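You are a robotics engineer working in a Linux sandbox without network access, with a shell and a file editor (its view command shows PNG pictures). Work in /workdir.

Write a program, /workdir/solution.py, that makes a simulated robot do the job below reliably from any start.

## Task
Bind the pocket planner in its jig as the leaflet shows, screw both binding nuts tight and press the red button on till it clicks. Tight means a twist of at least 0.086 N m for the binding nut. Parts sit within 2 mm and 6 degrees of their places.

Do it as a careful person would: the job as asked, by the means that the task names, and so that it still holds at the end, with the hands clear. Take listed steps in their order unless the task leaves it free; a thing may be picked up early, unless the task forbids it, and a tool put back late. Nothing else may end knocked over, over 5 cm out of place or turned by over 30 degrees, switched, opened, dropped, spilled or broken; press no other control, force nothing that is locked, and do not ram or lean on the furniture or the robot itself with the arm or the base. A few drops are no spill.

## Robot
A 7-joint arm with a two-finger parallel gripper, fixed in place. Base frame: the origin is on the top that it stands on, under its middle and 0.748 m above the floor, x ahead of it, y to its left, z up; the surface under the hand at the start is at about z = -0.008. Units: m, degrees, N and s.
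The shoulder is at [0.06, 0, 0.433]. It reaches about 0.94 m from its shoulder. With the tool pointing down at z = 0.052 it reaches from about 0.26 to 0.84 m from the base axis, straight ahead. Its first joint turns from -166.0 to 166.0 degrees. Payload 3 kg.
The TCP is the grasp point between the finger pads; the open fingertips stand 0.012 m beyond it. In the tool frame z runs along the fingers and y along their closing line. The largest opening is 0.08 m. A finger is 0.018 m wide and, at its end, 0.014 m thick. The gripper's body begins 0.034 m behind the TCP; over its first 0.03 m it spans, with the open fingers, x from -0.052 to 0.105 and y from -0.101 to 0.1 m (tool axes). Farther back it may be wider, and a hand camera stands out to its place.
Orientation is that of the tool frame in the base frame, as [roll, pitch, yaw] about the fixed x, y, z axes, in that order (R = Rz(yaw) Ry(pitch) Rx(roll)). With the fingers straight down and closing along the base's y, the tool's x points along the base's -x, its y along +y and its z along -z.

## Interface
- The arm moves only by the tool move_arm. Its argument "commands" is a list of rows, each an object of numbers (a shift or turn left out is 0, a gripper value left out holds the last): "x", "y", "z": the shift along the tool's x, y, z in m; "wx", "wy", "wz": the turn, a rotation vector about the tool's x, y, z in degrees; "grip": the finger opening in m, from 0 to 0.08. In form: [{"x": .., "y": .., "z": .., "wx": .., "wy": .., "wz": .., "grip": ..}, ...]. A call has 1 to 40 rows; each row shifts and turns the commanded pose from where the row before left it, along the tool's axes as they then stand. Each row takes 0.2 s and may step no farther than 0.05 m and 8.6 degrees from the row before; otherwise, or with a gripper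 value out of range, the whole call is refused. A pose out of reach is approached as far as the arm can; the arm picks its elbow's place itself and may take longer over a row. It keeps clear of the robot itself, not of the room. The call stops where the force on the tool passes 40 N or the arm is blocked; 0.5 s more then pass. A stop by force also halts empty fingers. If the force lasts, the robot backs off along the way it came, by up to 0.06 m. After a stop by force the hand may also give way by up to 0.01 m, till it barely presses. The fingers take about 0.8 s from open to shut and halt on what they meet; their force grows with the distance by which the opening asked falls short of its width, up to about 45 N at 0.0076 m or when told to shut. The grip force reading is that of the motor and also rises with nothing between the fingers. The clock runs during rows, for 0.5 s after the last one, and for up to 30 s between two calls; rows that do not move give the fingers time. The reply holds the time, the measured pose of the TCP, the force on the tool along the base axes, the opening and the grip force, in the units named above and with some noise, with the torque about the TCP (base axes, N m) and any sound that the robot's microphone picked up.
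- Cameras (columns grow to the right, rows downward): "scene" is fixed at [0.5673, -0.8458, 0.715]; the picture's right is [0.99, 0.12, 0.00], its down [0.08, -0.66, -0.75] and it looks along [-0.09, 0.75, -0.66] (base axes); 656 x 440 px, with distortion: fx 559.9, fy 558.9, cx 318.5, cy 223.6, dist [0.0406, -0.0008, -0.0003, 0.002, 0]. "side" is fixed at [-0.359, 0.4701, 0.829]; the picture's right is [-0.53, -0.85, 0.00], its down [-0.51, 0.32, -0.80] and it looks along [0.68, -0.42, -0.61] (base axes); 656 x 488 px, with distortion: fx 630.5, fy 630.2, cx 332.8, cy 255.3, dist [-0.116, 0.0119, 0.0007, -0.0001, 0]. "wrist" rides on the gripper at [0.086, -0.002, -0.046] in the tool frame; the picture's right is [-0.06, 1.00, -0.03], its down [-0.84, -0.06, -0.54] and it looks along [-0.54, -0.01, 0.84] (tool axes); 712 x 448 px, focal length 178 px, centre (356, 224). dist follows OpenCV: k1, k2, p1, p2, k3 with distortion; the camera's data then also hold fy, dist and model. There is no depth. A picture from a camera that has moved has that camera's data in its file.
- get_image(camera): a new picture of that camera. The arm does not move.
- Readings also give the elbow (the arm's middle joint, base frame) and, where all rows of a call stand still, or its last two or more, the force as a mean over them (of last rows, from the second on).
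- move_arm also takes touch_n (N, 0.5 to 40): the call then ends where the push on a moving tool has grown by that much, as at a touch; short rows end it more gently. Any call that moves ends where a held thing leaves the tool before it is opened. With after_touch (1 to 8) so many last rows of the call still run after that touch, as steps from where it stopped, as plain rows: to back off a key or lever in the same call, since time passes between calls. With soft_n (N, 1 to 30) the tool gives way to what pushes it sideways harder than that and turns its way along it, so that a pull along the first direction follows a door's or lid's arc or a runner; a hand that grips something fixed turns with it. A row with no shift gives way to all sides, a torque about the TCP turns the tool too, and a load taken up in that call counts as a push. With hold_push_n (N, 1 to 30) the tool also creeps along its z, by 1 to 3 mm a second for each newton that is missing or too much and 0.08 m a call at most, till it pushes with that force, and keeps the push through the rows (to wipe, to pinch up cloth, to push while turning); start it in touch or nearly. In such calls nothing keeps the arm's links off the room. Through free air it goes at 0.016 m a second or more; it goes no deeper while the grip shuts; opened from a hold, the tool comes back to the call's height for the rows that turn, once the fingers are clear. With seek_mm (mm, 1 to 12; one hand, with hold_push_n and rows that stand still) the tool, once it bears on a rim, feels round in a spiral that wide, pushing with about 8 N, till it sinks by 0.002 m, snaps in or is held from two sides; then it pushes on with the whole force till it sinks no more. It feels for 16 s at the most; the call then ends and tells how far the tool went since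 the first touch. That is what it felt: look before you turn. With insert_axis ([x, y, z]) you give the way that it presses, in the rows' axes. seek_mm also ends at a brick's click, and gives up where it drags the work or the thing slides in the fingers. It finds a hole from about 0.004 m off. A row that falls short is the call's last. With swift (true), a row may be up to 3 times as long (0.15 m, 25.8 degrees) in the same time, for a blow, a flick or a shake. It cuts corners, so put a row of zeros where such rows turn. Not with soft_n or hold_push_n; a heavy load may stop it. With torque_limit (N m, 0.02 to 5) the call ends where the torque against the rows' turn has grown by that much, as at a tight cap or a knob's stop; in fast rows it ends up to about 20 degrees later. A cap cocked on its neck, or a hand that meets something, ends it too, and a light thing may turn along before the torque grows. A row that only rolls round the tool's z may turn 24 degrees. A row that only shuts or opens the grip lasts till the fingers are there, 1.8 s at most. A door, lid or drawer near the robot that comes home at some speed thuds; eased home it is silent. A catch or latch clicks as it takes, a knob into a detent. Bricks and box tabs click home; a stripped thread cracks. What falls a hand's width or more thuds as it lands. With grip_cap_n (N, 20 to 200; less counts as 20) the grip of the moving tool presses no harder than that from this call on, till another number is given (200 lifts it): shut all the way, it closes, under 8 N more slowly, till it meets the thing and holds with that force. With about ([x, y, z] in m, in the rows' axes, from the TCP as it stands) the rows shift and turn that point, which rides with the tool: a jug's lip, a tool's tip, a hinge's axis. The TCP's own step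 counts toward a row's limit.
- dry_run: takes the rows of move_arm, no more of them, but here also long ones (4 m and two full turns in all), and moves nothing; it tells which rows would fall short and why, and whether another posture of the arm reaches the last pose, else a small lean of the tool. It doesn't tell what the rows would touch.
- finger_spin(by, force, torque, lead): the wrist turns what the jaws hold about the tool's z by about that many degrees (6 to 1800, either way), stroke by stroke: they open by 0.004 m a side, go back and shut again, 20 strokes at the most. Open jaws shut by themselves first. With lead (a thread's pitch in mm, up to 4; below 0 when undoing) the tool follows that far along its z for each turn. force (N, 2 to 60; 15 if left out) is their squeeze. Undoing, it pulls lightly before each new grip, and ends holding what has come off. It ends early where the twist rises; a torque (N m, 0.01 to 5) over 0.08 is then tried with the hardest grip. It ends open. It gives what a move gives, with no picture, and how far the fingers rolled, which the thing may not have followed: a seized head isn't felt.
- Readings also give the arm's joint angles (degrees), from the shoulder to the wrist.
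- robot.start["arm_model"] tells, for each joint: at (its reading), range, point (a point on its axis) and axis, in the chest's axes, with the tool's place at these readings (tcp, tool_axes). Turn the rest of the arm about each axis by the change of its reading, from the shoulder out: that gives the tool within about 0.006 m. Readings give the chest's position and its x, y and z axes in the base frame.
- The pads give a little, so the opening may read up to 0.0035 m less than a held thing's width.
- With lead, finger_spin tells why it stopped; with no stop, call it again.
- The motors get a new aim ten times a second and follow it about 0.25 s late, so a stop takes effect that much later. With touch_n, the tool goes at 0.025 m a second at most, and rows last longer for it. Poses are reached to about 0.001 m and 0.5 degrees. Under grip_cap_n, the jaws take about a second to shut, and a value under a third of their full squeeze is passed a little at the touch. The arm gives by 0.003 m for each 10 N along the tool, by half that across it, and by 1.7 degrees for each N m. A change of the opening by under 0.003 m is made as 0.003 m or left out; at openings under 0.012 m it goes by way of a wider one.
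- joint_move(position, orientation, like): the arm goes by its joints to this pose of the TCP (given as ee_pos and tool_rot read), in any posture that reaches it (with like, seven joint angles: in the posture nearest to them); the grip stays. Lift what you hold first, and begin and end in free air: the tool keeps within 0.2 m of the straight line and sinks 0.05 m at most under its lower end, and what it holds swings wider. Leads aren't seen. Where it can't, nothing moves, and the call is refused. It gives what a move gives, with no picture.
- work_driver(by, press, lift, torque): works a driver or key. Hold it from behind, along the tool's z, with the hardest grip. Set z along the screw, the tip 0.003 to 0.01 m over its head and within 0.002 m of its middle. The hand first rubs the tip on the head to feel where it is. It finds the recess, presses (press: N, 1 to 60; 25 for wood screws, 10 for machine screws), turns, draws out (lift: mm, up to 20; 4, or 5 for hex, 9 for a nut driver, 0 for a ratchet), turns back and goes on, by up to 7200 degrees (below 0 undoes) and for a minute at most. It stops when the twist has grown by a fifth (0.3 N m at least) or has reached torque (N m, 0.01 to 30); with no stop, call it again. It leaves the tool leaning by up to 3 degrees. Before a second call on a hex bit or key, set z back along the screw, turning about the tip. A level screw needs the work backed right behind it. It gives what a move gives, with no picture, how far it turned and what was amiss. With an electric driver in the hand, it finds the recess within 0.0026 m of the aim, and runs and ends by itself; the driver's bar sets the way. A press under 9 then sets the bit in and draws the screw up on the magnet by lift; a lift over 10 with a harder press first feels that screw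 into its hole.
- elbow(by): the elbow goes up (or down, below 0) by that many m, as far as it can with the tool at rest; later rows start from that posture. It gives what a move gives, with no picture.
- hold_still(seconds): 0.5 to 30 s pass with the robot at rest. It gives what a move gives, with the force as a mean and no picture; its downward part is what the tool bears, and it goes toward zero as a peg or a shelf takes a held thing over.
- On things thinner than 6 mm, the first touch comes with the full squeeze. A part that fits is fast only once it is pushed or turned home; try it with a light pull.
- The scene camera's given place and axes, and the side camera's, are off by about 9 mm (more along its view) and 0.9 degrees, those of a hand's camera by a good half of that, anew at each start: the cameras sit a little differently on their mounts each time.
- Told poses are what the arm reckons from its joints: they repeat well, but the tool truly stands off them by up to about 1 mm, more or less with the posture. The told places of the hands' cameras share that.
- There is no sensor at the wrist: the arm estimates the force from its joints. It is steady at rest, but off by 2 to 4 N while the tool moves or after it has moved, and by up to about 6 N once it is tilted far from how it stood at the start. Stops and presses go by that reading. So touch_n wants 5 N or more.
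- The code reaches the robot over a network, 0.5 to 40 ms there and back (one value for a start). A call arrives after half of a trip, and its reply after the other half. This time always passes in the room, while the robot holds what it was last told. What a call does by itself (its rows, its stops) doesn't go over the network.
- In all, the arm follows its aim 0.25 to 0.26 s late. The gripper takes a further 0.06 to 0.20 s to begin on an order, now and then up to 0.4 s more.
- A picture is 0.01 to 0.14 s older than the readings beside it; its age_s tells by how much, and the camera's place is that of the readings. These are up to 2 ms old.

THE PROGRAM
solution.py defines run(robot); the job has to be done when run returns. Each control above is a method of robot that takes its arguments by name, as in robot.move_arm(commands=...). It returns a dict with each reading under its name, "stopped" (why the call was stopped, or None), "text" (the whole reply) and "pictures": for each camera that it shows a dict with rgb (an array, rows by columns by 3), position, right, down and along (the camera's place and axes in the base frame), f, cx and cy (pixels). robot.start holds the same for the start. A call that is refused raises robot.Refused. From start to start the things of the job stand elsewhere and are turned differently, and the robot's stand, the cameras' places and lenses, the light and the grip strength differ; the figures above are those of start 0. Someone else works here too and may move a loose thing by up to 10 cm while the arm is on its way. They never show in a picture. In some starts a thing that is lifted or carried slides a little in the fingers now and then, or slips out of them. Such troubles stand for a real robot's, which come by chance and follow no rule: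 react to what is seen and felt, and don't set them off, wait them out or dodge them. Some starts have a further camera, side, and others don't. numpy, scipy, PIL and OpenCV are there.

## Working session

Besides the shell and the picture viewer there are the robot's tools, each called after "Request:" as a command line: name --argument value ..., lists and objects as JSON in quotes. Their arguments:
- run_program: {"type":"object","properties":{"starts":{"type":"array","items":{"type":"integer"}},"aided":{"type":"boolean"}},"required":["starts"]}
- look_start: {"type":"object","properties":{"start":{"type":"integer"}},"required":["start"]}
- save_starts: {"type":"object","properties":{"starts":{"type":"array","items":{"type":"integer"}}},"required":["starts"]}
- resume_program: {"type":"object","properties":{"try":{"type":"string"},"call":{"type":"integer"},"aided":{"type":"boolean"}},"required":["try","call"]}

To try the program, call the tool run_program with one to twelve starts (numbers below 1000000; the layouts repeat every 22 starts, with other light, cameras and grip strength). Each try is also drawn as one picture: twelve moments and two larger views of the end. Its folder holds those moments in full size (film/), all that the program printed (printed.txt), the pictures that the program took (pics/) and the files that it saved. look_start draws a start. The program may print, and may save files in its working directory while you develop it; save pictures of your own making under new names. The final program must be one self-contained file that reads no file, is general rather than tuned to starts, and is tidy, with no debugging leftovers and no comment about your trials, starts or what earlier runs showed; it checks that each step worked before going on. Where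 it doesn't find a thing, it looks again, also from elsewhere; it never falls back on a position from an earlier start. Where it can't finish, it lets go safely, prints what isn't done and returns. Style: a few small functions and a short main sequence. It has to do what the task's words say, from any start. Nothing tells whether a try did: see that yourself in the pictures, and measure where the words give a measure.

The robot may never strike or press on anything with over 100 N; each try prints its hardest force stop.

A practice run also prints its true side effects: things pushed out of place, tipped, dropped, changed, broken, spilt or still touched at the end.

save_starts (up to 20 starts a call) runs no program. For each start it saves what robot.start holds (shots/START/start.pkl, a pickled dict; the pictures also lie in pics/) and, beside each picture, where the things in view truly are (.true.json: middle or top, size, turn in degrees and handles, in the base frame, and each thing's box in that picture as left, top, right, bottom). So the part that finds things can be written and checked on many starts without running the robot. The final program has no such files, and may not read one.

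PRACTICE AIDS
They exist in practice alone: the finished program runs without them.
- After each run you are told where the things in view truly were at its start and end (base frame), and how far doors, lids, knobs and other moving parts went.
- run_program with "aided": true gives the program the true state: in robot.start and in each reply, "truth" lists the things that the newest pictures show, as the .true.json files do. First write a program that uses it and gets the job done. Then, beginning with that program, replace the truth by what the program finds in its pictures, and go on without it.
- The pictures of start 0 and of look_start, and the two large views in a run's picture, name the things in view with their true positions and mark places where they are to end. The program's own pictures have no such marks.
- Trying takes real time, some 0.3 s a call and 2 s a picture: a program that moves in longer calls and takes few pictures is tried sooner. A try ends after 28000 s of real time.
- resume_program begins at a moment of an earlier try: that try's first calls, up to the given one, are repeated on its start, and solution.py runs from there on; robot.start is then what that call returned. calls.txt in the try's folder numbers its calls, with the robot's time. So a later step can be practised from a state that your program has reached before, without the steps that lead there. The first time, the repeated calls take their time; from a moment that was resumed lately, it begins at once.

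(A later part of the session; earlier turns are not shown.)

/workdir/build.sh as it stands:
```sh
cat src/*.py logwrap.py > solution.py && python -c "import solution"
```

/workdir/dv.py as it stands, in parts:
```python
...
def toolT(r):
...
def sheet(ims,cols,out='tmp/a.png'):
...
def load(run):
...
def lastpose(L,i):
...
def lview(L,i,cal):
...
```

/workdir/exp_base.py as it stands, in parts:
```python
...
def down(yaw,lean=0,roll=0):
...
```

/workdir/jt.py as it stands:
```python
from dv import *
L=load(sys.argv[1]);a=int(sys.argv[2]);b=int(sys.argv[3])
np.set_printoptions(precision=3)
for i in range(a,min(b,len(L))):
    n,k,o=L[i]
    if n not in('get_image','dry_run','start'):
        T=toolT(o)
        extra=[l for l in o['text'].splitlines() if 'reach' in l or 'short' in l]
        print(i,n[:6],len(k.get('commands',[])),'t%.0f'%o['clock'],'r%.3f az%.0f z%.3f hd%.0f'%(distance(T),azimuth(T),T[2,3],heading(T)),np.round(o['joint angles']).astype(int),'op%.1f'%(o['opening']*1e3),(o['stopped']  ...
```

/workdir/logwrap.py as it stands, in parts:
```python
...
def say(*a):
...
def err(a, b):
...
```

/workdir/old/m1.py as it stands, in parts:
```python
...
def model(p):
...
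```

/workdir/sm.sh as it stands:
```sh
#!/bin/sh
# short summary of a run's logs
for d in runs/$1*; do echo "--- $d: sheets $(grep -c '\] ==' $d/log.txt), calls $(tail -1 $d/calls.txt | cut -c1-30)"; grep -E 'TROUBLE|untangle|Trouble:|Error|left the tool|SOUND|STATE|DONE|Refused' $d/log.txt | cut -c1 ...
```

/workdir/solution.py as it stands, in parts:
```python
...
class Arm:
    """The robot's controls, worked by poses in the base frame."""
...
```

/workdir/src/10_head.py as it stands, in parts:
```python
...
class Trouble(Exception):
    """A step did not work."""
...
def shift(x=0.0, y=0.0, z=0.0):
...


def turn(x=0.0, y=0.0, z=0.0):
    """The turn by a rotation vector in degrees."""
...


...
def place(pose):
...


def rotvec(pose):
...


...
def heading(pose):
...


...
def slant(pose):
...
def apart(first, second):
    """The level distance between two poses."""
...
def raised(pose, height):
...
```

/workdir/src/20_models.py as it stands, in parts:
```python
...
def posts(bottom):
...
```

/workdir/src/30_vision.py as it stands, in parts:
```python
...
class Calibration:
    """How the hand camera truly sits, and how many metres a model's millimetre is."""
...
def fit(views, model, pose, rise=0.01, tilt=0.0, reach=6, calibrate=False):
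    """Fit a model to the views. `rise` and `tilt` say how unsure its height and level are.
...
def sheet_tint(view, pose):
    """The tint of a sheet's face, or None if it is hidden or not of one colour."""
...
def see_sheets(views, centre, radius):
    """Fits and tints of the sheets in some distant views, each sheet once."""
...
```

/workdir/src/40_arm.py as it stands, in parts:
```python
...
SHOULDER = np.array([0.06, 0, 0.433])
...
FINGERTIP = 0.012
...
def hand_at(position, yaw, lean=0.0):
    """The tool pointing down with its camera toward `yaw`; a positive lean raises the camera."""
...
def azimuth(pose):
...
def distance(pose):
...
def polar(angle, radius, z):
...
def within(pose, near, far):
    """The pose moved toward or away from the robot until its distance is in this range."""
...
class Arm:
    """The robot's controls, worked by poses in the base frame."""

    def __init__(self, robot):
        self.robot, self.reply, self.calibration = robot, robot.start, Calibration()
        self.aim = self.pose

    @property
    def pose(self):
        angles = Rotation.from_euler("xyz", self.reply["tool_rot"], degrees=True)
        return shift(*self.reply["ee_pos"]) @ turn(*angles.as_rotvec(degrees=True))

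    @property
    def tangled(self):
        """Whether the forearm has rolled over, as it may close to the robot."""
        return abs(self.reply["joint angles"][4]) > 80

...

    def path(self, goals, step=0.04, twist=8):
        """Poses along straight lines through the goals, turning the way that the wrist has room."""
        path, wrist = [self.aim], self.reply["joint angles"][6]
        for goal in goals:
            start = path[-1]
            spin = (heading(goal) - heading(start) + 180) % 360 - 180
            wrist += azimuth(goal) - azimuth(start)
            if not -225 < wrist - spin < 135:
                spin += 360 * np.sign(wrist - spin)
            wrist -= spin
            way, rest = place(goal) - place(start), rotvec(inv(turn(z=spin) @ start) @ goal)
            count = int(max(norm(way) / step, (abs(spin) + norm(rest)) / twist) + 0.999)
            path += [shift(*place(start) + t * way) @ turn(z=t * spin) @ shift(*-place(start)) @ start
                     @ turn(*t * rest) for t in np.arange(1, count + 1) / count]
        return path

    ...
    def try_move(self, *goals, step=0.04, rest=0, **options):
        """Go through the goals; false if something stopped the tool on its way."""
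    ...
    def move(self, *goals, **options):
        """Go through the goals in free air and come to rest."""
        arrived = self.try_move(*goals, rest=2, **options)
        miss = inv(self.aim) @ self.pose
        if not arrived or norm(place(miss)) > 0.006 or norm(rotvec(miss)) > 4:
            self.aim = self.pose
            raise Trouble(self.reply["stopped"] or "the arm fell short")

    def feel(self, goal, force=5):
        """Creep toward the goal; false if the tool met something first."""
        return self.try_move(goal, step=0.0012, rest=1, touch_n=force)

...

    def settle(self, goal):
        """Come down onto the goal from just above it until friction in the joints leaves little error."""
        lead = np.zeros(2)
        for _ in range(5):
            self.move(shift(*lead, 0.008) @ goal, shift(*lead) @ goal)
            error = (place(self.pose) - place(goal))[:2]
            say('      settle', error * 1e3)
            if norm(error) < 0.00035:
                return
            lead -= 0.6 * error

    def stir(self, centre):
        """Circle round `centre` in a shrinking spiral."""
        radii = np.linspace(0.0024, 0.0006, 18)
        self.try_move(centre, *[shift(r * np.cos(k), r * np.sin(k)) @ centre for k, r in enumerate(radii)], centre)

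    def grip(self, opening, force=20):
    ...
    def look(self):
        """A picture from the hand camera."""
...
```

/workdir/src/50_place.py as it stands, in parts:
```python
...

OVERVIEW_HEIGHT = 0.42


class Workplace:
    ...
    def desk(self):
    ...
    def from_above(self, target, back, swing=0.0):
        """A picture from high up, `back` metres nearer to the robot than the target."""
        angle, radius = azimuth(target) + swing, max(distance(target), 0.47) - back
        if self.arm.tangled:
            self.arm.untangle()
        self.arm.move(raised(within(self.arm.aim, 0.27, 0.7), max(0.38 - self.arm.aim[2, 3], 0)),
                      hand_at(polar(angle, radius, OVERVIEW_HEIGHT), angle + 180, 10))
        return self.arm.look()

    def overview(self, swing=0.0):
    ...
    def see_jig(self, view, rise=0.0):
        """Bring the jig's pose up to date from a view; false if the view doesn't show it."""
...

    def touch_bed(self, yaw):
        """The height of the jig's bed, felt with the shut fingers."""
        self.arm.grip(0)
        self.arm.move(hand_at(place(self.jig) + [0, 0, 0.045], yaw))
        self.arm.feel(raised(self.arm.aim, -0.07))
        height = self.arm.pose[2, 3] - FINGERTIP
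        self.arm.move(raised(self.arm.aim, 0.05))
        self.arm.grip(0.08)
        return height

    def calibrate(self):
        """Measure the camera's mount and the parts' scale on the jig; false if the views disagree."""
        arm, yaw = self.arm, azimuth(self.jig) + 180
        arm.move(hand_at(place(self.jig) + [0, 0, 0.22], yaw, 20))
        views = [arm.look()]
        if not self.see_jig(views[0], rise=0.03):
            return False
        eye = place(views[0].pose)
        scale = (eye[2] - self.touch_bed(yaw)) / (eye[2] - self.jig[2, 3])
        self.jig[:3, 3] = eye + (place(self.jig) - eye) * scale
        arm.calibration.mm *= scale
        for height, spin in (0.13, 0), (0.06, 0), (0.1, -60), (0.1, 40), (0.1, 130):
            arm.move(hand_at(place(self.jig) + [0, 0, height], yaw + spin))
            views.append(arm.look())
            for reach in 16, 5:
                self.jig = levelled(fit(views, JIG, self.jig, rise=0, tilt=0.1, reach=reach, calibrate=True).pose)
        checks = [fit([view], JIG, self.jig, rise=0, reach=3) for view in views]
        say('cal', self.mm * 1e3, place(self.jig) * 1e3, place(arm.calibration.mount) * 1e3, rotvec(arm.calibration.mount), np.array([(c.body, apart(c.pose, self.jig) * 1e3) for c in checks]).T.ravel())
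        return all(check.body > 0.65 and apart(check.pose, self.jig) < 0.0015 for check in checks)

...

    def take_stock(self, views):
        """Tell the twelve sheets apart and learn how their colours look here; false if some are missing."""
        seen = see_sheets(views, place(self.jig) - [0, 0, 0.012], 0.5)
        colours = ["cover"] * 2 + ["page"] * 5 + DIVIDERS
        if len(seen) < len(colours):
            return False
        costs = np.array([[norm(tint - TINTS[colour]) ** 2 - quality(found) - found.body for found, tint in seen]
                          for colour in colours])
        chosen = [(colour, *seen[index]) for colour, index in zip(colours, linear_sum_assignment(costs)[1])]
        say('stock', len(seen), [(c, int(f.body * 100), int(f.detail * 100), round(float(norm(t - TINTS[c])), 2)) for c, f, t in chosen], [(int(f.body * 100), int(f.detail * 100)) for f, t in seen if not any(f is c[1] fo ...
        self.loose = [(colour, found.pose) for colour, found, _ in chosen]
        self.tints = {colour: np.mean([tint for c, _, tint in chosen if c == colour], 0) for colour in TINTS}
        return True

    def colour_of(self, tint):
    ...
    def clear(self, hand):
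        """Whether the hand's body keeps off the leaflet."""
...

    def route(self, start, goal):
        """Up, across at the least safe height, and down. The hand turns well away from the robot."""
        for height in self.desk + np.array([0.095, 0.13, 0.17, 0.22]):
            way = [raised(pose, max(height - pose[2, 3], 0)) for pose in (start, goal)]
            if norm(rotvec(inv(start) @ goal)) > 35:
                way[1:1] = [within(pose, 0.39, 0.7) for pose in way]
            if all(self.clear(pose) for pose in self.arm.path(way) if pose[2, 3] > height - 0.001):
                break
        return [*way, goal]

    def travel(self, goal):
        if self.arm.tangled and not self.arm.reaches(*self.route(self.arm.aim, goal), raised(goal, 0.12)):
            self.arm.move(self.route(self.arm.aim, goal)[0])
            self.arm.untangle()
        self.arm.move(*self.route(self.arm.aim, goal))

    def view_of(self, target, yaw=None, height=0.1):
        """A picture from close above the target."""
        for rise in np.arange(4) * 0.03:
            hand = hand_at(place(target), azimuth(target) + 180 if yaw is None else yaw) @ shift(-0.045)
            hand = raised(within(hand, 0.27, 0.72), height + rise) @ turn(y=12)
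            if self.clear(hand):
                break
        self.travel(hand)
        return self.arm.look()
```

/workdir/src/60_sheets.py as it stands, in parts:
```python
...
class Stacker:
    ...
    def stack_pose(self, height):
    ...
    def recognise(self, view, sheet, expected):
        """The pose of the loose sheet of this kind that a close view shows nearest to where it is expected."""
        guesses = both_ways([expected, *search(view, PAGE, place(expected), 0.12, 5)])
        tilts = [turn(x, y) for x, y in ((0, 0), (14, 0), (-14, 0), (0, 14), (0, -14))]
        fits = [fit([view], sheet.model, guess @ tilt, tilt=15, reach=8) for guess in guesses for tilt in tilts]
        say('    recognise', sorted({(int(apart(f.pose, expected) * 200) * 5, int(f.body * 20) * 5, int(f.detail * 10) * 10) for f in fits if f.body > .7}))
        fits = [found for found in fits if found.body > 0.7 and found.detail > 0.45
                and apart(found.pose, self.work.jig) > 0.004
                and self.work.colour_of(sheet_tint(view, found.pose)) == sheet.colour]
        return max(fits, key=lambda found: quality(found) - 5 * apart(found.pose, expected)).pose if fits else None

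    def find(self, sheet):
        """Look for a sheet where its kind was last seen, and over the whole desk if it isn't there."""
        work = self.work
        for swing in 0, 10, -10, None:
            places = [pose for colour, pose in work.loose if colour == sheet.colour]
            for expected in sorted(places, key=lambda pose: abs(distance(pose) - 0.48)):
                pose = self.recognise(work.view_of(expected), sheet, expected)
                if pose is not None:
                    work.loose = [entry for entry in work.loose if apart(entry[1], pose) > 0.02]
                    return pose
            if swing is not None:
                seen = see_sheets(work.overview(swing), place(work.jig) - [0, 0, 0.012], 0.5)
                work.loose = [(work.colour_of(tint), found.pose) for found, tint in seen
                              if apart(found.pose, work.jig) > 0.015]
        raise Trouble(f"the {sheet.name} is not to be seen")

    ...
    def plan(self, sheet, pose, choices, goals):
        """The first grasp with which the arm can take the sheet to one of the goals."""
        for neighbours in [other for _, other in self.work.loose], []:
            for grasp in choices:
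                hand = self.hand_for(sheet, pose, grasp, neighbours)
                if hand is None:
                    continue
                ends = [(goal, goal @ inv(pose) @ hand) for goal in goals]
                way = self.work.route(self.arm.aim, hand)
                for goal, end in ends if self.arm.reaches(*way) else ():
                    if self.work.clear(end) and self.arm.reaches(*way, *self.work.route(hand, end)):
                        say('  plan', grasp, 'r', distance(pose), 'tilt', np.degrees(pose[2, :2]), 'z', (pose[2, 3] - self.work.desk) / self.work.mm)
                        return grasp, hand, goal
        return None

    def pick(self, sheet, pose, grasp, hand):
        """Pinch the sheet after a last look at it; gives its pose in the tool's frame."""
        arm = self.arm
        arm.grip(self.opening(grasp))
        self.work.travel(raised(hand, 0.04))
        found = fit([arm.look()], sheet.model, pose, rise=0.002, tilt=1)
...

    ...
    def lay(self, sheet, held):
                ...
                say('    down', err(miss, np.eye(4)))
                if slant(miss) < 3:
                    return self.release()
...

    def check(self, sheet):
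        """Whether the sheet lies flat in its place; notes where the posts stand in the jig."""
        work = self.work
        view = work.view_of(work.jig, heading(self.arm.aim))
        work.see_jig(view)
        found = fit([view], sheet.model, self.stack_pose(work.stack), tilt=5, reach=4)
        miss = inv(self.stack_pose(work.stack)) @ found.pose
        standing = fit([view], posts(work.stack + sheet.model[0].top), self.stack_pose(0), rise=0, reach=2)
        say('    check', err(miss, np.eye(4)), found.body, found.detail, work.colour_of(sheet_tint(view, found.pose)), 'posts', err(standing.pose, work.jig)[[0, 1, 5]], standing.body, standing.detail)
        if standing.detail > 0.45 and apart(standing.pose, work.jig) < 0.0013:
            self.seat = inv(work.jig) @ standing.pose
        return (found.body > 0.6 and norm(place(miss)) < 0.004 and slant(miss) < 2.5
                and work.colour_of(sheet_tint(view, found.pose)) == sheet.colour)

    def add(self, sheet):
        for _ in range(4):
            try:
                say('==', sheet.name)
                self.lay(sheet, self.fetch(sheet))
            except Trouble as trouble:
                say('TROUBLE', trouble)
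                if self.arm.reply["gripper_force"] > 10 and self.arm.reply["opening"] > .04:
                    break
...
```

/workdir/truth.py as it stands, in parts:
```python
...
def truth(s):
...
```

View /workdir/tmp/a.png

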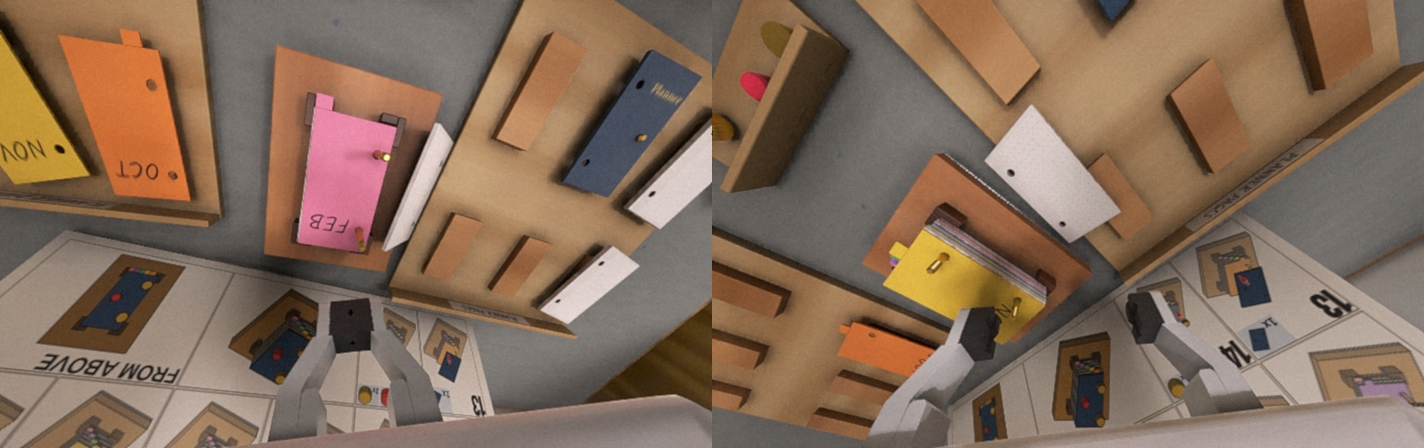

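```bash
cd /workdir && python3 - <<'E'
def cut(s,a,b,new):
    i=s.index(a);j=s.index(b,i) if b else len(s);return s[:i]+new+s[j:]
def rep(s,a,b):
    assert s.count(a)==1,(s.count(a),a);return s.replace(a,b)
open('ed.py','w').write('''def cut(s,a,b,new):
    i=s.index(a);j=s.index(b,i) if b else len(s);return s[:i]+new+s[j:]
def rep(s,a,b):
    assert s.count(a)==1,(s.count(a),a);return s.replace(a,b)
class F:
    def __init__(s,n):
        import glob;s.p=glob.glob(f'/workdir/src/{n}*')[0];s.t=open(s.p).read()
    def cut(s,a,b,new): s.t=cut(s.t,a,b,new);open(s.p,'w').write(s.t)
    def rep(s,a,b): s.t=rep(s.t,a,b);open(s.p,'w').write(s.t)
''')
from ed import F
f=F('40')
f.cut('''    @property
    def tangled''','    def path(self','')
f.rep('''    def feel(self''','''    def swing(self, goal):
        """Go to the goal by the joints, into the plain posture with the elbow up and the forearm unrolled."""
        angle = azimuth(goal)
        posture = [angle, 20, 0, 130, 0, 40, (angle - heading(goal) + 405) % 360 - 225]
        angles = Rotation.from_matrix(goal[:3, :3]).as_euler("xyz", degrees=True)
        try:
            self.reply = self.robot.joint_move(position=place(goal).tolist(), orientation=angles.tolist(), like=posture)
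        except self.robot.Refused as refused:
            say('Refused swing', refused, self.reply["joint angles"])
            return self.move(goal)
        self.aim = self.pose if self.reply["stopped"] else goal
        if self.reply["stopped"]:
            raise Trouble(self.reply["stopped"])

    def feel(self''')
f.cut('    def settle(self','    def stir','''    def settle(self, goal):
        """Come down onto the goal from just above it until friction in the joints leaves little error."""
        lead = np.zeros(3)
        for _ in range(5):
            aim = shift(*place(goal) + [*lead[:2], 0]) @ turn(z=lead[2]) @ shift(*-place(goal)) @ goal
            self.move(raised(aim, 0.008), aim)
            error = np.r_[(place(self.pose) - place(goal))[:2], rotvec(self.pose @ inv(goal))[2]]
            say('      settle', error * [1e3, 1e3, 1])
            if norm(error[:2]) < 0.00035 and abs(error[2]) < 0.3:
                return
            lead -= 0.6 * error

''')
f=F('50')
f.cut('''        if self.arm.tangled:''','''        return self.arm.look()''','''        self.visit(hand_at(polar(angle, radius, OVERVIEW_HEIGHT), angle + 180, 10))
''')
f.cut('    def route(self','    def view_of','''    def route(self, start, goal):
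        """The way to carry a part: up, across at the least safe height, and down."""
        for height in self.desk + np.array([0.095, 0.13, 0.17, 0.22]):
            way = [raised(pose, max(height - pose[2, 3], 0)) for pose in (start, goal)]
            if norm(rotvec(inv(start) @ goal)) > 35:
                way[1:1] = [within(pose, 0.36, 0.7) for pose in way]
            if all(self.clear(pose) for pose in self.arm.path(way) if pose[2, 3] > height - 0.001):
                break
        return [*way, goal]

    def carry(self, goal):
        self.arm.move(*self.route(self.arm.aim, goal))

    def visit(self, goal):
        """Take the empty hand to the goal, over everything on the desk."""
        start = self.arm.aim
        if start[2, 3] < SWING_HEIGHT - 0.001:
            self.arm.try_move(raised(start, max(0.1 - start[2, 3], 0)), aloft(start))
        self.arm.swing(aloft(goal))
        self.arm.move(goal)

''')
f.rep('''        self.travel(hand)
        return self.arm.look()''','''        self.visit(hand)
        return self.arm.look()''')
f.rep('''OVERVIEW_HEIGHT = 0.42
''','''OVERVIEW_HEIGHT, SWING_HEIGHT = 0.42, 0.18


def aloft(pose):
    """The nearest place at which the hand can turn freely."""
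    return raised(within(pose, 0.27, 1), max(SWING_HEIGHT - pose[2, 3], 0))
''')
f.rep('''        arm.move(hand_at(place(self.jig) + [0, 0, 0.22], yaw, 20))''','''        self.visit(hand_at(place(self.jig) + [0, 0, 0.22], yaw, 20))''')
f.rep('''        seen = see_sheets(views, place(self.jig) - [0, 0, 0.012], 0.5)
        colours''','''        seen = self.sheets_in(views)
        colours''')
f.rep('''    def take_stock(self''','''    def sheets_in(self, views):
        seen = see_sheets(views, place(self.jig) - [0, 0, 0.012], 0.5)
        return [(found, tint) for found, tint in seen if (inv(self.leaflet) @ found.pose)[2, 3] > 0]

    def take_stock(self''')
f.rep('''        self.loose = [(colour, found.pose) for colour, found, _ in chosen]
''','''        self.loose = sorted(((colour, found.pose) for colour, found, _ in chosen),
                            key=lambda entry: apart(entry[1], self.jig))
''')
f=F('60')
f.rep('''            places = [pose for colour, pose in work.loose if colour == sheet.colour]
            for expected in sorted(places, key=lambda pose: abs(distance(pose) - 0.48)):
''','''            for expected in [pose for colour, pose in work.loose if colour == sheet.colour]:
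''')
f.cut('''                seen = see_sheets(work.overview''','''        raise Trouble''','''                seen = work.sheets_in(work.overview(swing))
                work.loose = [(work.colour_of(tint), found.pose) for found, tint in seen]
''')
f.rep('''                and apart(found.pose, self.work.jig) > 0.004
''','')
f.rep('way = self.work.route(self.arm.aim, hand)','way = [aloft(self.arm.aim), aloft(hand), raised(hand, 0.04), hand]')
f.rep('self.work.travel(raised(hand, 0.04))','self.work.visit(raised(hand, 0.04))')
f.t=f.t.replace('work.travel','work.carry')
f.rep('''                if slant(miss) < 3:''','''                if slant(miss) < (3 if self.work.stack else 1.7):''')
f.cut('    def check(self','    def add(self','''    def check(self, sheet):
        """Whether the sheet lies flat in its place; notes where the posts stand in the jig."""
        work, top = self.work, self.work.stack + sheet.model[0].top
        view = work.view_of(work.jig, heading(work.jig) - 90)
        work.see_jig(view)
        found = fit([view], sheet.model, self.stack_pose(work.stack), tilt=5, reach=4)
        miss = inv(self.stack_pose(work.stack)) @ found.pose
        standing = fit([view], posts(top), self.stack_pose(0), rise=0, reach=2)
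        say('    check', err(miss, np.eye(4)), found.body, found.detail, work.colour_of(sheet_tint(view, found.pose)), 'posts', err(standing.pose, work.jig)[[0, 1, 5]], standing.body, standing.detail)
        colour = work.colour_of(sheet_tint(view, found.pose))
        if found.body < 0.6 or colour != sheet.colour or norm(place(miss)[:2]) > 0.004 or abs(heading(miss)) > 3:
            return False
        if standing.detail > 0.45 and apart(standing.pose, work.jig) < 0.0013:
            self.seat = inv(work.jig) @ standing.pose
        if miss[2, 3] < 0.002 and slant(miss) < 2:
            return True
        spot = self.stack_pose(top) @ shift(-0.012)
        felt = work.touch(place(spot), heading(self.arm.aim)) - spot[2, 3]
        say('    tamp', felt * 1e3)
        return felt < 0.0015

''')
f=F('50')
f.cut('    def touch_bed(self','    def calibrate','''    def touch(self, spot, yaw):
        """Press lightly on a spot with the shut fingers; gives its height."""
        self.arm.grip(0)
        self.arm.move(hand_at(spot + [0, 0, 0.07], yaw), hand_at(spot + [0, 0, 0.04], yaw))
        self.arm.feel(raised(self.arm.aim, -0.06))
        height = self.arm.pose[2, 3] - FINGERTIP
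        self.arm.move(raised(self.arm.aim, 0.06))
        return height

''')
f.rep('''self.touch_bed(yaw)) / (eye[2] - self.jig[2, 3])
''','''self.touch(place(self.jig), yaw)) / (eye[2] - self.jig[2, 3])
        arm.grip(0.08)
''')
E
sh build.sh
```

```text
(no output)
```

Request:
run_program --starts '[16,9,14]' --aided true

```text
start 16: the program ran to its end; ended at 192 s after 116 calls; force stops 0; side effects: pl feb is still touched; pl block2 is still touched; picture: runs/012_start16/film.png
truly, at the start (base frame, m): binding jig middle [0.35, 0.378, 0.007], turned 8.0 degrees; back cover middle [0.212, 0.276, 0.029], turned 10.0 degrees; page block middle [0.029, 0.403, 0.009], turned -20.0 degrees; pink divider middle [0.699, 0.398, 0.008], turned 163.0 degrees; page block middle [0.696, 0.257, 0.009], turned -17.0 degrees; purple divider middle [0.603, 0.255, 0.008], turned -18.0 degrees; page block middle [0.213, 0.408, 0.009], turned -8.0 degrees; green divider middle [0.608, 0.401, 0.008], turned -13.0 degrees; page block middle [0.031, 0.26, 0.009], turned -10.0 degrees; yellow divider middle [0.504, 0.263, 0.008], turned 10.0 degrees; page block middle [0.125, 0.267, 0.009], turned 10.0 degrees; orange divider middle [0.514, 0.407, 0.008], turned -9.0 degrees; front cover middle [0.12, 0.406, 0.011], turned -9.0 degrees; binding nut middle [0.308, 0.193, -0.004], turned -166.0 degrees; binding nut middle [0.38, 0.244, 0.004], turned -37.0 degrees; cover button middle [0.419, 0.233, 0.003], turned 162.0 degrees
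truly, at the end (base frame, m): binding jig middle [0.35, 0.378, 0.007], turned 8.0 degrees; back cover middle [0.35, 0.379, 0.04], turned 8.0 degrees; page block middle [0.029, 0.403, 0.009], turned -20.0 degrees; pink divider middle [0.351, 0.375, 0.03], turned 8.0 degrees; page block middle [0.696, 0.257, 0.009], turned -17.0 degrees; purple divider middle [0.603, 0.255, 0.008], turned -18.0 degrees; page block middle [0.35, 0.379, 0.025], turned 8.0 degrees; green divider middle [0.608, 0.401, 0.008], turned -13.0 degrees; page block middle [0.031, 0.26, 0.009], turned -10.0 degrees; yellow divider middle [0.504, 0.263, 0.008], turned 10.0 degrees; page block middle [0.125, 0.267, 0.009], turned 10.0 degrees; orange divider middle [0.514, 0.407, 0.008], turned -9.0 degrees; front cover middle [0.12, 0.406, 0.011], turned -9.0 degrees; binding nut middle [0.308, 0.193, -0.004], turned -166.0 degrees; binding nut middle [0.38, 0.244, 0.004], turned -37.0 degrees; cover button middle [0.419, 0.233, 0.003], turned 162.0 degrees
4, in run
    try: _run(_Spy(robot))
         ~~~~^^^^^^^^^^^^^
  File "solution.py", line 966, in run
    stacker.add(sheet)
    ~~~~~~~~~~~^^^^^^^
  File "solution.py", line 955, in add
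    raise Trouble(f"the {sheet.name} is not in the jig")
<run_path>.Trouble: the pink divider is not in the jig

start 9: the program ran to its end; ended at 675 s after 456 calls; force stops 0; side effects: none; picture: runs/012_start9/film.png
truly, at the start (base frame, m): binding jig middle [0.362, 0.383, 0.012], turned 16.0 degrees; back cover middle [0.201, 0.297, 0.032], turned -147.0 degrees; page block middle [0.019, 0.421, 0.015], turned 15.0 degrees; pink divider middle [0.661, 0.475, 0.013], turned -154.0 degrees; page block middle [0.106, 0.425, 0.015], turned 5.0 degrees; purple divider middle [0.517, 0.302, 0.013], turned -164.0 degrees; page block middle [0.187, 0.434, 0.015], turned -167.0 degrees; green divider middle [0.49, 0.44, 0.013], turned -171.0 degrees; page block middle [0.025, 0.283, 0.015], turned -157.0 degrees; yellow divider middle [0.573, 0.453, 0.013], turned -160.0 degrees; page block middle [0.688, 0.34, 0.015], turned 162.0 degrees; orange divider middle [0.609, 0.312, 0.013], turned 160.0 degrees; front cover middle [0.116, 0.289, 0.016], turned 19.0 degrees; binding nut middle [0.33, 0.243, 0.01], turned -111.0 degrees; binding nut middle [0.408, 0.241, 0.01], turned -118.0 degrees; cover button middle [0.361, 0.233, 0.009], turned 73.0 degrees
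truly, at the end (base frame, m): binding jig middle [0.362, 0.383, 0.012], turned 16.0 degrees; back cover middle [0.363, 0.384, 0.042], turned 16.0 degrees; page block middle [0.363, 0.385, 0.043], turned 16.0 degrees; pink divider middle [0.364, 0.38, 0.03], turned 16.0 degrees; page block middle [0.363, 0.384, 0.032], turned 16.0 degrees; purple divider middle [0.364, 0.38, 0.035], turned 16.0 degrees; page block middle [0.363, 0.383, 0.027], turned 16.0 degrees; green divider middle [0.363, 0.381, 0.04], turned 16.0 degrees; page block middle [0.025, 0.283, 0.015], turned -157.0 degrees; yellow divider middle [0.363, 0.38, 0.045], turned 16.0 degrees; page block middle [0.363, 0.385, 0.037], turned 16.0 degrees; orange divider middle [0.609, 0.312, 0.013], turned 160.0 degrees; front cover middle [0.116, 0.289, 0.016], turned 19.0 degrees; binding nut middle [0.33, 0.243, 0.01], turned -111.0 degrees; binding nut middle [0.408, 0.241, 0.01], turned -118.0 degrees; cover button middle [0.361, 0.233, 0.009], turned 73.0 degrees
 in run
    try: _run(_Spy(robot))
         ~~~~^^^^^^^^^^^^^
  File "solution.py", line 966, in run
    stacker.add(sheet)
    ~~~~~~~~~~~^^^^^^^
  File "solution.py", line 955, in add
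    raise Trouble(f"the {sheet.name} is not in the jig")
<run_path>.Trouble: the yellow divider is not in the jig

start 14: the program ran to its end; ended at 700 s after 591 calls; force stops 0; side effects: none; picture: runs/012_start14/film.png
truly, at the start (base frame, m): binding jig middle [0.397, 0.371, 0.009], turned 13.0 degrees; back cover middle [0.257, 0.272, 0.03], turned 59.0 degrees; page block middle [0.052, 0.385, 0.012], turned -180.0 degrees; pink divider middle [0.552, 0.272, 0.011], turned 15.0 degrees; page block middle [0.143, 0.394, 0.012], turned -9.0 degrees; purple divider middle [0.532, 0.419, 0.011], turned 12.0 degrees; page block middle [0.742, 0.301, 0.012], turned -168.0 degrees; green divider middle [0.644, 0.285, 0.011], turned -176.0 degrees; page block middle [0.069, 0.245, 0.012], turned -170.0 degrees; yellow divider middle [0.712, 0.444, 0.011], turned 161.0 degrees; page block middle [0.163, 0.254, 0.012], turned -148.0 degrees; orange divider middle [0.622, 0.427, 0.011], turned -176.0 degrees; front cover middle [0.234, 0.41, 0.013], turned 14.0 degrees; binding nut middle [0.364, 0.222, 0.007], turned -82.0 degrees; binding nut middle [0.455, 0.224, 0.007], turned 18.0 degrees; cover button middle [0.399, 0.218, 0.006], turned -89.0 degrees
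truly, at the end (base frame, m): binding jig middle [0.397, 0.371, 0.009], turned 13.0 degrees; back cover middle [0.397, 0.37, 0.039], turned 13.0 degrees; page block middle [0.397, 0.37, 0.029], turned 13.0 degrees; pink divider middle [0.397, 0.367, 0.026], turned 13.0 degrees; page block middle [0.397, 0.371, 0.024], turned 13.0 degrees; purple divider middle [0.397, 0.367, 0.031], turned 14.0 degrees; page block middle [0.396, 0.37, 0.034], turned 14.0 degrees; green divider middle [0.397, 0.367, 0.036], turned 14.0 degrees; page block middle [0.069, 0.245, 0.012], turned -170.0 degrees; yellow divider middle [0.397, 0.367, 0.041], turned 14.0 degrees; page block middle [0.396, 0.371, 0.039], turned 14.0 degrees; orange divider middle [0.622, 0.427, 0.011], turned -176.0 degrees; front cover middle [0.234, 0.41, 0.013], turned 14.0 degrees; binding nut middle [0.364, 0.222, 0.007], turned -82.0 degrees; binding nut middle [0.455, 0.224, 0.007], turned 18.0 degrees; cover button middle [0.399, 0.218, 0.006], turned -89.0 degrees
994, in run
    try: _run(_Spy(robot))
         ~~~~^^^^^^^^^^^^^
  File "solution.py", line 966, in run
    stacker.add(sheet)
    ~~~~~~~~~~~^^^^^^^
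  File "solution.py", line 955, in add
    raise Trouble(f"the {sheet.name} is not in the jig")
<run_path>.Trouble: the page block is not in the jig
```

```bash
cd /workdir && ./sm.sh 012; grep -h tamp runs/012*/log.txt | awk '{printf "%s%s ",$1,$3}'
```

```text
--- runs/012_start14: sheets 13, calls 590 700.0 s get_image
[235] Refused swing it found no way there; nothing moved [65.5, 1.3, 2.6, 162.7, -0.4, 27.7, 0.4]
[503] TROUBLE the page block is out of reach
[531] TROUBLE the page block is out of reach
[559] TROUBLE the page block is out of reach
[587] TROUBLE the page block is out of reach
<run_path>.Trouble: the page block is not in the jig
--- runs/012_start16: sheets 3, calls 116 192.2 s get_image
[117] TROUBLE the pink divider is not seen in the fingers
<run_path>.Trouble: the pink divider is not in the jig
--- runs/012_start9: sheets 12, calls 456 674.6 s get_image
[367] TROUBLE the yellow divider is not to be seen
[410] TROUBLE the yellow divider is not to be seen
[453] TROUBLE the yellow divider is not to be seen
<run_path>.Trouble: the yellow divider is not in the jig
[93]0.8104 [99]0.8671 [131]0.9738 [163]0.7407 [197]0.7475 [266]-0.6789 
```

```bash
cd /workdir && sed -n '/^\[10[0-9]\]/,/^\[117\] TR/p' runs/012_start16/log.txt | grep -v settle | cut -c1-130; echo; grep -E 'check|stock' runs/012_start9/log.txt | cut -c1-330; echo; grep -E 'plan|check' runs/012_start14/log.txt | cut -c1-150; python3 jt.py 012_start14 200 240; python3 - <<'E'
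from dv import *
L=load('012_start16');M=load('012_start9');N=load('012_start14')
sheet([lview(l,i,Calibration()).rgb[...,::-1] for l,i in ((L,116),(M,455),(N,563))]+[N[0][2]['pictures']['scene']['rgb'][...,::-1]],2)
E
```

```text
[104]     hover [ 0.23 -0.08 -0.39 -0.25  0.21 -0.2 ] 0.9344 1
[109]     held [-0.47  1.32 -0.08  0.02 -0.9   0.09] 0.8522 0.56
[109]     jig [-0.43  0.55  0.    0.01] 1 0.8621
[115]     held [-0.05 -0.45 -0.15 -0.01  0.26 -0.04] 0.8017 0.54
[115]     jig [-0.2  -0.71  0.    0.05] 0.7963 0.9655
[115]     lined [ 0.22  0.26  0.23 -0.16  0.23 -0.22]
[116]     lower left 0.3478 depth 32.18
[117]     held [-0.22 -0.82  0.41  0.22  0.6   0.11] 0.5702 0.64
[117] TROUBLE the pink divider is not seen in the fingers

[32] stock 13 [('cover', 95, 93, 0.26), ('cover', 95, 50, 0.14), ('page', 97, 100, 0.08), ('page', 98, 100, 0.15), ('page', 97, 97, 0.07), ('page', 100, 95, 0.32), ('page', 100, 97, 0.36), ('pink', 92, 47, 0.51), ('purple', 94, 91, 0.33), ('green', 83, 95, 0.25), ('yellow', 93, 100, 0.94), ('orange', 95, 97, 0.91)] [(80, 29)]
[62]     check [ 0.12  0.07  0.48 -0.03  0.1  -0.15] 0.955 0.8219 cover posts [ 0.12  0.11 -0.2 ] 0.8958 0.8265
[95]     check [ 0.65  0.76  2.15  1.47 -0.06 -0.54] 0.9754 0.7083 page posts [0.25 0.61 0.01] 0.8444 0.6022
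[127]     check [ 0.16  0.21  2.22  1.22 -0.07  0.14] 0.918 0.6458 pink posts [ 0.31  0.57 -0.14] 0.7826 0.5
[159]     check [-0.1   0.62  2.34  1.    0.1   0.37] 1 0.7708 page posts [0.28 0.68 0.01] 0.6364 0.6923
[193]     check [-0.04  0.2   2.48 -0.21  0.3  -0.31] 0.9918 0.625 purple posts [ 0.37  0.66 -0.12] 0.9722 0.686
[232]     check [ 0.66  0.33  1.39 -0.35  0.1   0.11] 1 0.7708 page posts [0.29 0.8  0.01] 0.8182 0.7059
[262]     check [ 0.13  0.43  1.61 -1.96  0.64  0.29] 0.9016 0.7292 green posts [ 0.4   0.73 -0.09] 0.8125 0.6667
[299]     check [ 0.58  0.42  0.66 -0.21  0.38  0.06] 1 0.8333 page posts [0.28 0.78 0.05] 0.6897 0.6667
[332]     check [ 0.01 -0.1   1.   -1.14  0.1   0.51] 0.8934 0.75 False posts [ 0.26  0.4  -0.08] 0.6154 0.6
[371]     check [ 0.03 -0.07  1.44 -1.09  0.29  0.47] 0.9098 0.7083 False posts [ 0.22  0.42 -0.18] 0.625 0.5294
[414]     check [ 0.02 -0.13  0.86 -1.09  0.12  0.56] 0.9016 0.75 False posts [ 0.38  0.36 -0.15] 0.6071 0.619
[457]     check [-0.02 -0.09  1.06 -1.05  0.18  0.56] 0.8607 0.7083 False posts [0.19 0.49 0.03] 0.5357 0.6562

[41]   plan Grasp(side=-90, offset=0, lean=0, roll=0, skew=0) r 0.3355 tilt [-0.35  0.09] z 19.3
[62]     check [ 0.   -0.51  0.84 -0.32  0.01 -0.08] 0.9375 0.7569 cover posts [-0.11 -0.27 -0.14] 0.7917 0.7368
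[68]   plan Grasp(side=-90, offset=0, lean=0, roll=0, skew=0) r 0.402 tilt [-0.23 -0.41] z 19.34
[90]     check [ 0.22 -0.1   1.22 -0.08  0.31  0.19] 0.9918 0.75 page posts [-0.11 -0.15 -0.11] 0.6136 0.6747
[96]   plan Grasp(side=-90, offset=0, lean=0, roll=0, skew=0) r 0.5629 tilt [-0.76  0.21] z 18.99
[125]     check [-0.07  0.17  1.43 -0.4   0.26 -0.07] 0.9836 0.75 pink posts [ 0.01  0.08 -0.16] 0.7727 0.5814
[233]   plan Grasp(side=-90, offset=-34, lean=-10, roll=0, skew=0) r 0.2739 tilt [ 0.32 -0.07] z 19.47
[253]   plan Grasp(side=-90, offset=0, lean=0, roll=0, skew=0) r 0.3844 tilt [-0.48  0.21] z 19.21
[278]     check [-0.71 -1.24  1.29  0.09 -0.31 -0.05] 1 0.7708 page posts [-0.45 -0.3   0.07] 0.625 0.7797
[284]   plan Grasp(side=-90, offset=0, lean=0, roll=0, skew=0) r 0.6332 tilt [-0.78  0.45] z 18.61
[307]     check [-0.36 -0.38  1.28  0.55  0.63 -0.17] 0.9836 0.5833 purple posts [-0.47 -0.14 -0.17] 0.7105 0.8387
[313]   plan Grasp(side=-90, offset=0, lean=0, roll=0, skew=0) r 0.7454 tilt [ 0.93 -0.16] z 18.67
[340]     check [-0.58 -0.57  0.77 -0.3   0.4  -0.11] 1 0.7708 page posts [-0.47  0.31  0.15] 0.7222 0.7869
[346]   plan Grasp(side=-90, offset=0, lean=0, roll=0, skew=0) r 0.6483 tilt [ 0.03 -0.33] z 18.87
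[372]     check [-0.05 -1.11  1.77 -0.31  0.25 -0.1 ] 0.9836 0.5417 green posts [-0.17 -0.28  0.22] 0.7059 0.8095
[382]   plan Grasp(side=-90, offset=0, lean=0, roll=0, skew=0) r 0.5631 tilt [-0.68  0.02] z 19.21
[403]     check [-0.04  0.21  0.75 -0.3  -0.27  0.22] 0.9754 0.7292 page posts [-0.33 -0.05  0.46] 0.7143 0.7377
[409]   plan Grasp(side=-90, offset=0, lean=10, roll=0, skew=0) r 0.7857 tilt [0.12 0.09] z 18.58
[433]     check [-0.37  0.39  0.72 -0.62 -0.66  0.06] 0.9672 0.8333 yellow posts [-0.54  0.16  0.07] 0.6071 0.8167
[507]     check [-0.11  0.04 -2.7  -0.49 -0.44  0.48] 0.959 0.7917 yellow posts [-0.4  -0.02 -0.19] 0.5909 0.9298
[535]     check [-0.11  0.06 -2.79 -0.42  0.75  0.44] 0.9754 0.75 yellow posts [-0.49  0.18  0.03] 0.4783 0.6071
[563]     check [-0.08 -0.08 -2.81 -0.43 -0.24  0.5 ] 0.9344 0.8125 yellow posts [-0.6   0.03  0.36] 0.3 0.807
[591]     check [-0.11  0.1  -2.71 -0.45  0.17  0.41] 0.9918 0.8125 yellow posts [-0.62  0.28  0.25] 0.5 0.8621
233 move_a 1 t185 r0.319 az68 z0.116 hd-112 [ 67  16   1 160  -2  16   2] op58.8 
234 move_a 2 t186 r0.319 az68 z0.180 hd-112 [ 66   1   3 163   0  28   0] op58.8 
235 move_a 21 t191 r0.295 az73 z0.180 hd123 [ -1 -15  88 169  26  22 119] op58.8 
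236 move_a 5 t193 r0.295 az73 z0.065 hd122 [-61 -35 157 154  75   9  81] op58.8 
238 move_a 3 t194 r0.294 az73 z0.036 hd122 [-60 -42 158 149  89  11  71] op58.8 
239 move_a 11 t197 r0.294 az73 z0.024 hd122 [-60 -45 159 147  93  11  68] op58.8 
```

View /workdir/tmp/a.png

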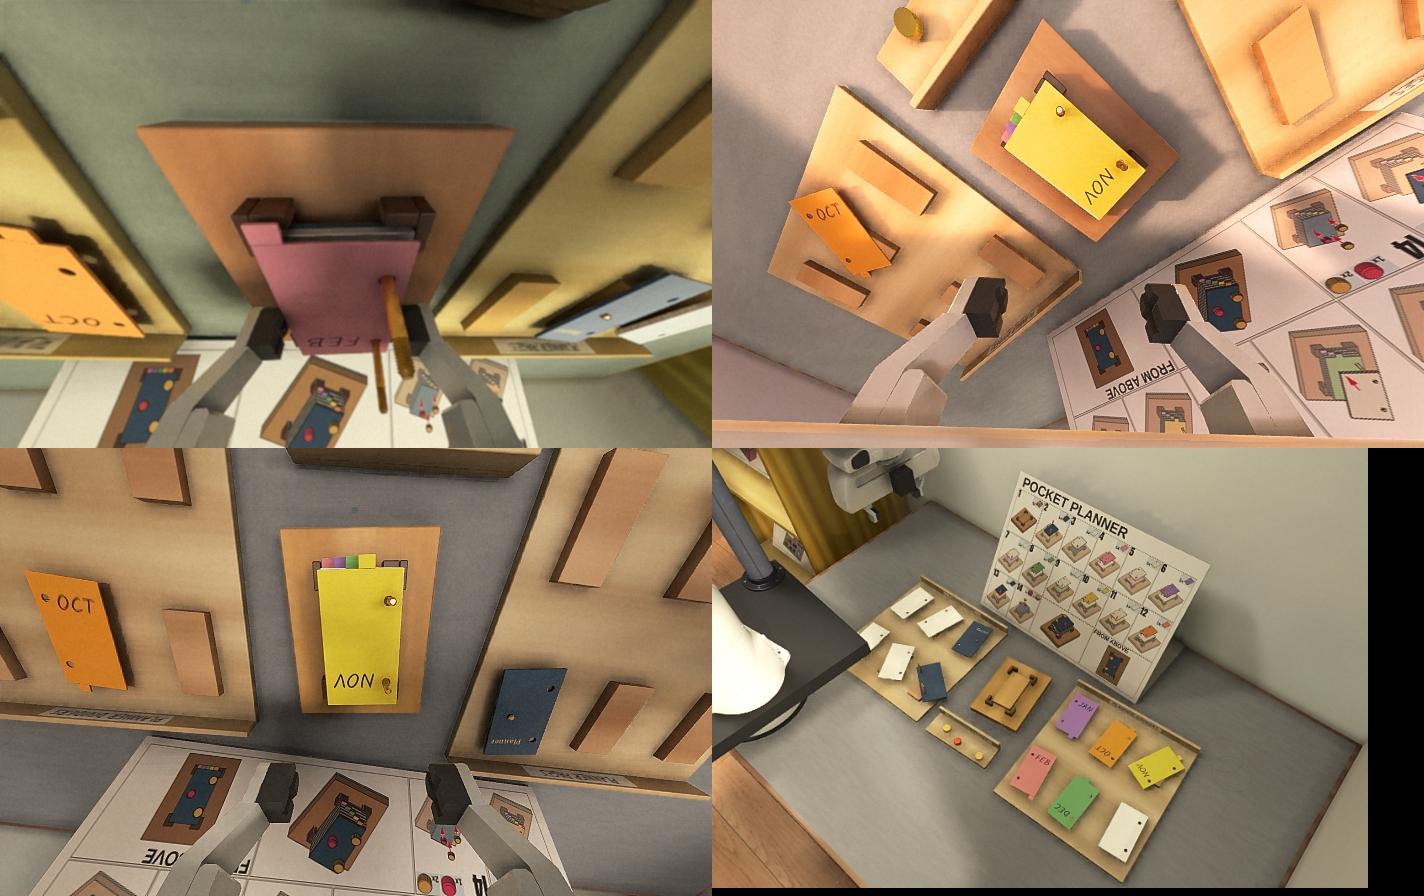

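```bash
cd /workdir && python3 - <<'E'
from dv import *
import re,collections
N=load('012_start14')
def endpose(i):
    T=toolT(lastpose(N,i));P=[]
    for r in N[i][1]['commands']:
        T=T@shift(r['x'],r['y'],r['z'])@turn(r['wx'],r['wy'],r['wz']);P.append(T)
    return P
for i in list(range(130,233,14))+list(range(440,503,9)):
    if N[i][0]=='dry_run':
        P=endpose(i);T=P[-1]
        print(i,len(P),place(T),'hd %.0f sl %.0f'%(heading(T),slant(T)),N[i][2]['text'][:420])
E
```

```text
130 6 [0.163 0.254 0.024] hd -58 sl 180 would fall short: row 5, 6 (row 5: the arm would meet the robot's body; short by 0.017 m and 0.0 degrees; no clear posture reaches the last pose from here; it does with the tool turned by [-29.0, 7.0, 0.0] degrees about the base axes)
144 8 [0.17  0.243 0.026] hd 122 sl 170 would fall short: row 7, 8 (row 7: the arm would meet the robot's body; short by 0.053 m and 0.0 degrees; no clear posture reaches the last pose from here)
158 5 [0.173 0.238 0.026] hd -58 sl 170 would fall short: row 4, 5 (row 4: the arm would meet the robot's body; short by 0.052 m and 0.0 degrees; no clear posture reaches the last pose from here)
172 8 [0.158 0.261 0.026] hd 122 sl 170 would fall short: row 7, 8 (row 7: the arm would meet the robot's body; short by 0.008 m and 0.0 degrees; no clear posture reaches the last pose from here)
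186 5 [0.151 0.273 0.026] hd -58 sl 170 would fall short: row 5 (row 5: the arm would meet the robot's body; short by 0.038 m and 0.0 degrees; no clear posture reaches the last pose from here; it does with the tool turned by [-3.0, -14.0, 2.0] degrees about the base axes)
200 5 [0.162 0.255 0.026] hd -58 sl 170 would fall short: row 4, 5 (row 4: the arm would meet the robot's body; short by 0.005 m and 0.0 degrees; no clear posture reaches the last pose from here; it does with the tool turned by [-29.0, 6.0, -4.0] degrees about the base axes)
214 8 [0.175 0.234 0.026] hd 122 sl 170 would fall short: row 7, 8 (row 7: the arm would meet the robot's body; short by 0.053 m and 0.0 degrees; no clear posture reaches the last pose from here)
228 8 [0.162 0.255 0.026] hd 136 sl 170 would fall short: row 7, 8 (row 7: the arm would meet the robot's body; short by 0.048 m and 0.0 degrees; no clear posture reaches the last pose from here)
```

```bash
cd /workdir && python3 - <<'E'
from dv import *
N=load('012_start14')
print([ (i,N[i][0][:3]) for i in range(433,445)])
def endpose(i):
    T=toolT(lastpose(N,i));P=[]
    for r in N[i][1]['commands']:
        T=T@shift(r['x'],r['y'],r['z'])@turn(r['wx'],r['wy'],r['wz']);P.append(T)
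    return P
for i in range(433,531):
    if N[i][0]=='dry_run' and i%6==0:
        P=endpose(i);T=P[-1]
        print(i,len(P),place(T),'hd %.0f'%(heading(T)),T[:3,2],N[i][2]['text'][17:260])
from truth import truth
for s in range(22):
    t=truth(s)
    t=t if isinstance(t,list) else list(t.values())
    rows=[]
    for x in t:
        c=np.array(x['centre']);r=norm(c[:2]-SHOULDER[:2])
        if r<0.3: rows.append((round(r,3),x['name'][:5],c[:2].round(3).tolist()))
    print(s,sorted(rows)[:3])
E
```

```text
[(433, 'mov'), (434, 'joi'), (435, 'mov'), (436, 'get'), (437, 'mov'), (438, 'joi'), (439, 'mov'), (440, 'get'), (441, 'joi'), (442, 'mov'), (443, 'get'), (444, 'joi')]
0 [(np.float64(0.178), 'page ', [0.214, 0.089]), (np.float64(0.225), 'front', [0.282, 0.034]), (np.float64(0.258), 'back ', [0.308, -0.072])]
1 [(np.float64(0.192), 'page ', [0.227, 0.094]), (np.float64(0.212), 'front', [0.271, 0.021]), (np.float64(0.218), 'back ', [0.264, -0.076])]
2 [(np.float64(0.18), 'purpl', [0.237, -0.035]), (np.float64(0.193), 'green', [0.219, -0.109]), (np.float64(0.234), 'page ', [0.193, -0.192])]
3 [(np.float64(0.258), 'page ', [0.057, 0.258]), (np.float64(0.266), 'back ', [0.25, 0.186]), (np.float64(0.268), 'page ', [0.155, 0.251])]
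4 [(np.float64(0.283), 'page ', [0.14, 0.271])]
5 [(np.float64(0.196), 'page ', [0.228, -0.101]), (np.float64(0.26), 'front', [0.238, -0.189])]
6 [(np.float64(0.154), 'page ', [0.213, 0.018]), (np.float64(0.179), 'green', [0.203, 0.108]), (np.float64(0.232), 'purpl', [0.192, 0.191])]
7 [(np.float64(0.174), 'page ', [0.225, 0.055]), (np.float64(0.229), 'page ', [0.289, 0.006]), (np.float64(0.278), 'back ', [0.317, -0.105])]
8 [(np.float64(0.185), 'page ', [0.244, 0.018]), (np.float64(0.2), 'back ', [0.243, -0.081]), (np.float64(0.216), 'front', [0.255, 0.092])]
9 [(np.float64(0.285), 'page ', [0.025, 0.283]), (np.float64(0.294), 'front', [0.116, 0.289])]
10 [(np.float64(0.26), 'page ', [0.131, 0.25]), (np.float64(0.286), 'page ', [0.221, 0.236])]
11 [(np.float64(0.196), 'green', [0.173, -0.16]), (np.float64(0.212), 'yello', [0.243, -0.108]), (np.float64(0.224), 'page ', [0.112, -0.218])]
12 [(np.float64(0.193), 'page ', [0.19, 0.142]), (np.float64(0.268), 'page ', [0.276, 0.158])]
13 [(np.float64(0.206), 'page ', [0.172, 0.173]), (np.float64(0.263), 'page ', [0.26, 0.171])]
14 [(np.float64(0.245), 'page ', [0.069, 0.245]), (np.float64(0.274), 'page ', [0.163, 0.254])]
15 [(np.float64(0.215), 'page ', [0.236, 0.123]), (np.float64(0.241), 'front', [0.296, 0.049]), (np.float64(0.291), 'back ', [0.349, -0.036])]
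16 [(np.float64(0.262), 'page ', [0.031, 0.26]), (np.float64(0.275), 'page ', [0.125, 0.267])]
17 [(np.float64(0.197), 'front', [0.226, 0.107]), (np.float64(0.232), 'page ', [0.288, 0.041]), (np.float64(0.261), 'back ', [0.314, -0.061])]
18 [(np.float64(0.222), 'page ', [0.176, 0.189]), (np.float64(0.27), 'front', [0.263, 0.178]), (np.float64(0.286), 'back ', [0.334, 0.081])]
19 [(np.float64(0.262), 'page ', [0.071, 0.262]), (np.float64(0.284), 'page ', [0.16, 0.266])]
20 [(np.float64(0.193), 'purpl', [0.249, 0.037]), (np.float64(0.196), 'green', [0.219, 0.114]), (np.float64(0.217), 'page ', [0.272, -0.046])]
21 [(np.float64(0.2), 'page ', [0.26, -0.01]), (np.float64(0.221), 'green', [0.268, 0.075]), (np.float64(0.265), 'purpl', [0.269, 0.163])]
```

```bash
cd /workdir && cat > e3.py <<'E'
def run(robot):
    arm = Arm(robot); texts = set()
    for name, az, org in ('front', 0, (0, 0)), ('side', 90, (0.06, 0)):
        n = np.array([np.cos(np.radians(az)), np.sin(np.radians(az)), 0]); t = np.cross([0, 0, 1], n)
        for lean in 0, 15, 30, 45:
            row = []
            for psi in 0, -30, -60, -90, -120, -150, -180:
                lo, hi, how = 0.13, 0.37, '?'
                for _ in range(6):
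                    d = (lo + hi) / 2
                    hand = shift(*np.r_[org, 0.025] + d * n) @ turn(*lean * t) @ hand_at((0, 0, 0), az + psi)
                    far = shift(*(0.42 - d) * n) @ hand
                    text = robot.dry_run(commands=arm.rows([raised(far, 0.15), far, hand], 0.1, 30))['text']
                    texts.add(''.join(c for c in text if not c.isdigit()).split('(')[-1][-150:])
                    if 'no clear posture' in text or 'no posture' in text: lo = d
                    else: hi, how = d, 'R' if 'short' not in text else 'J'
                row.append('%.3f%s' % (hi, how))
            say(name, lean, row)
    for t in texts: say(t)
E
cat src/[0-8]*.py e3.py logwrap.py > solution.py
```

```text
(no output)
```

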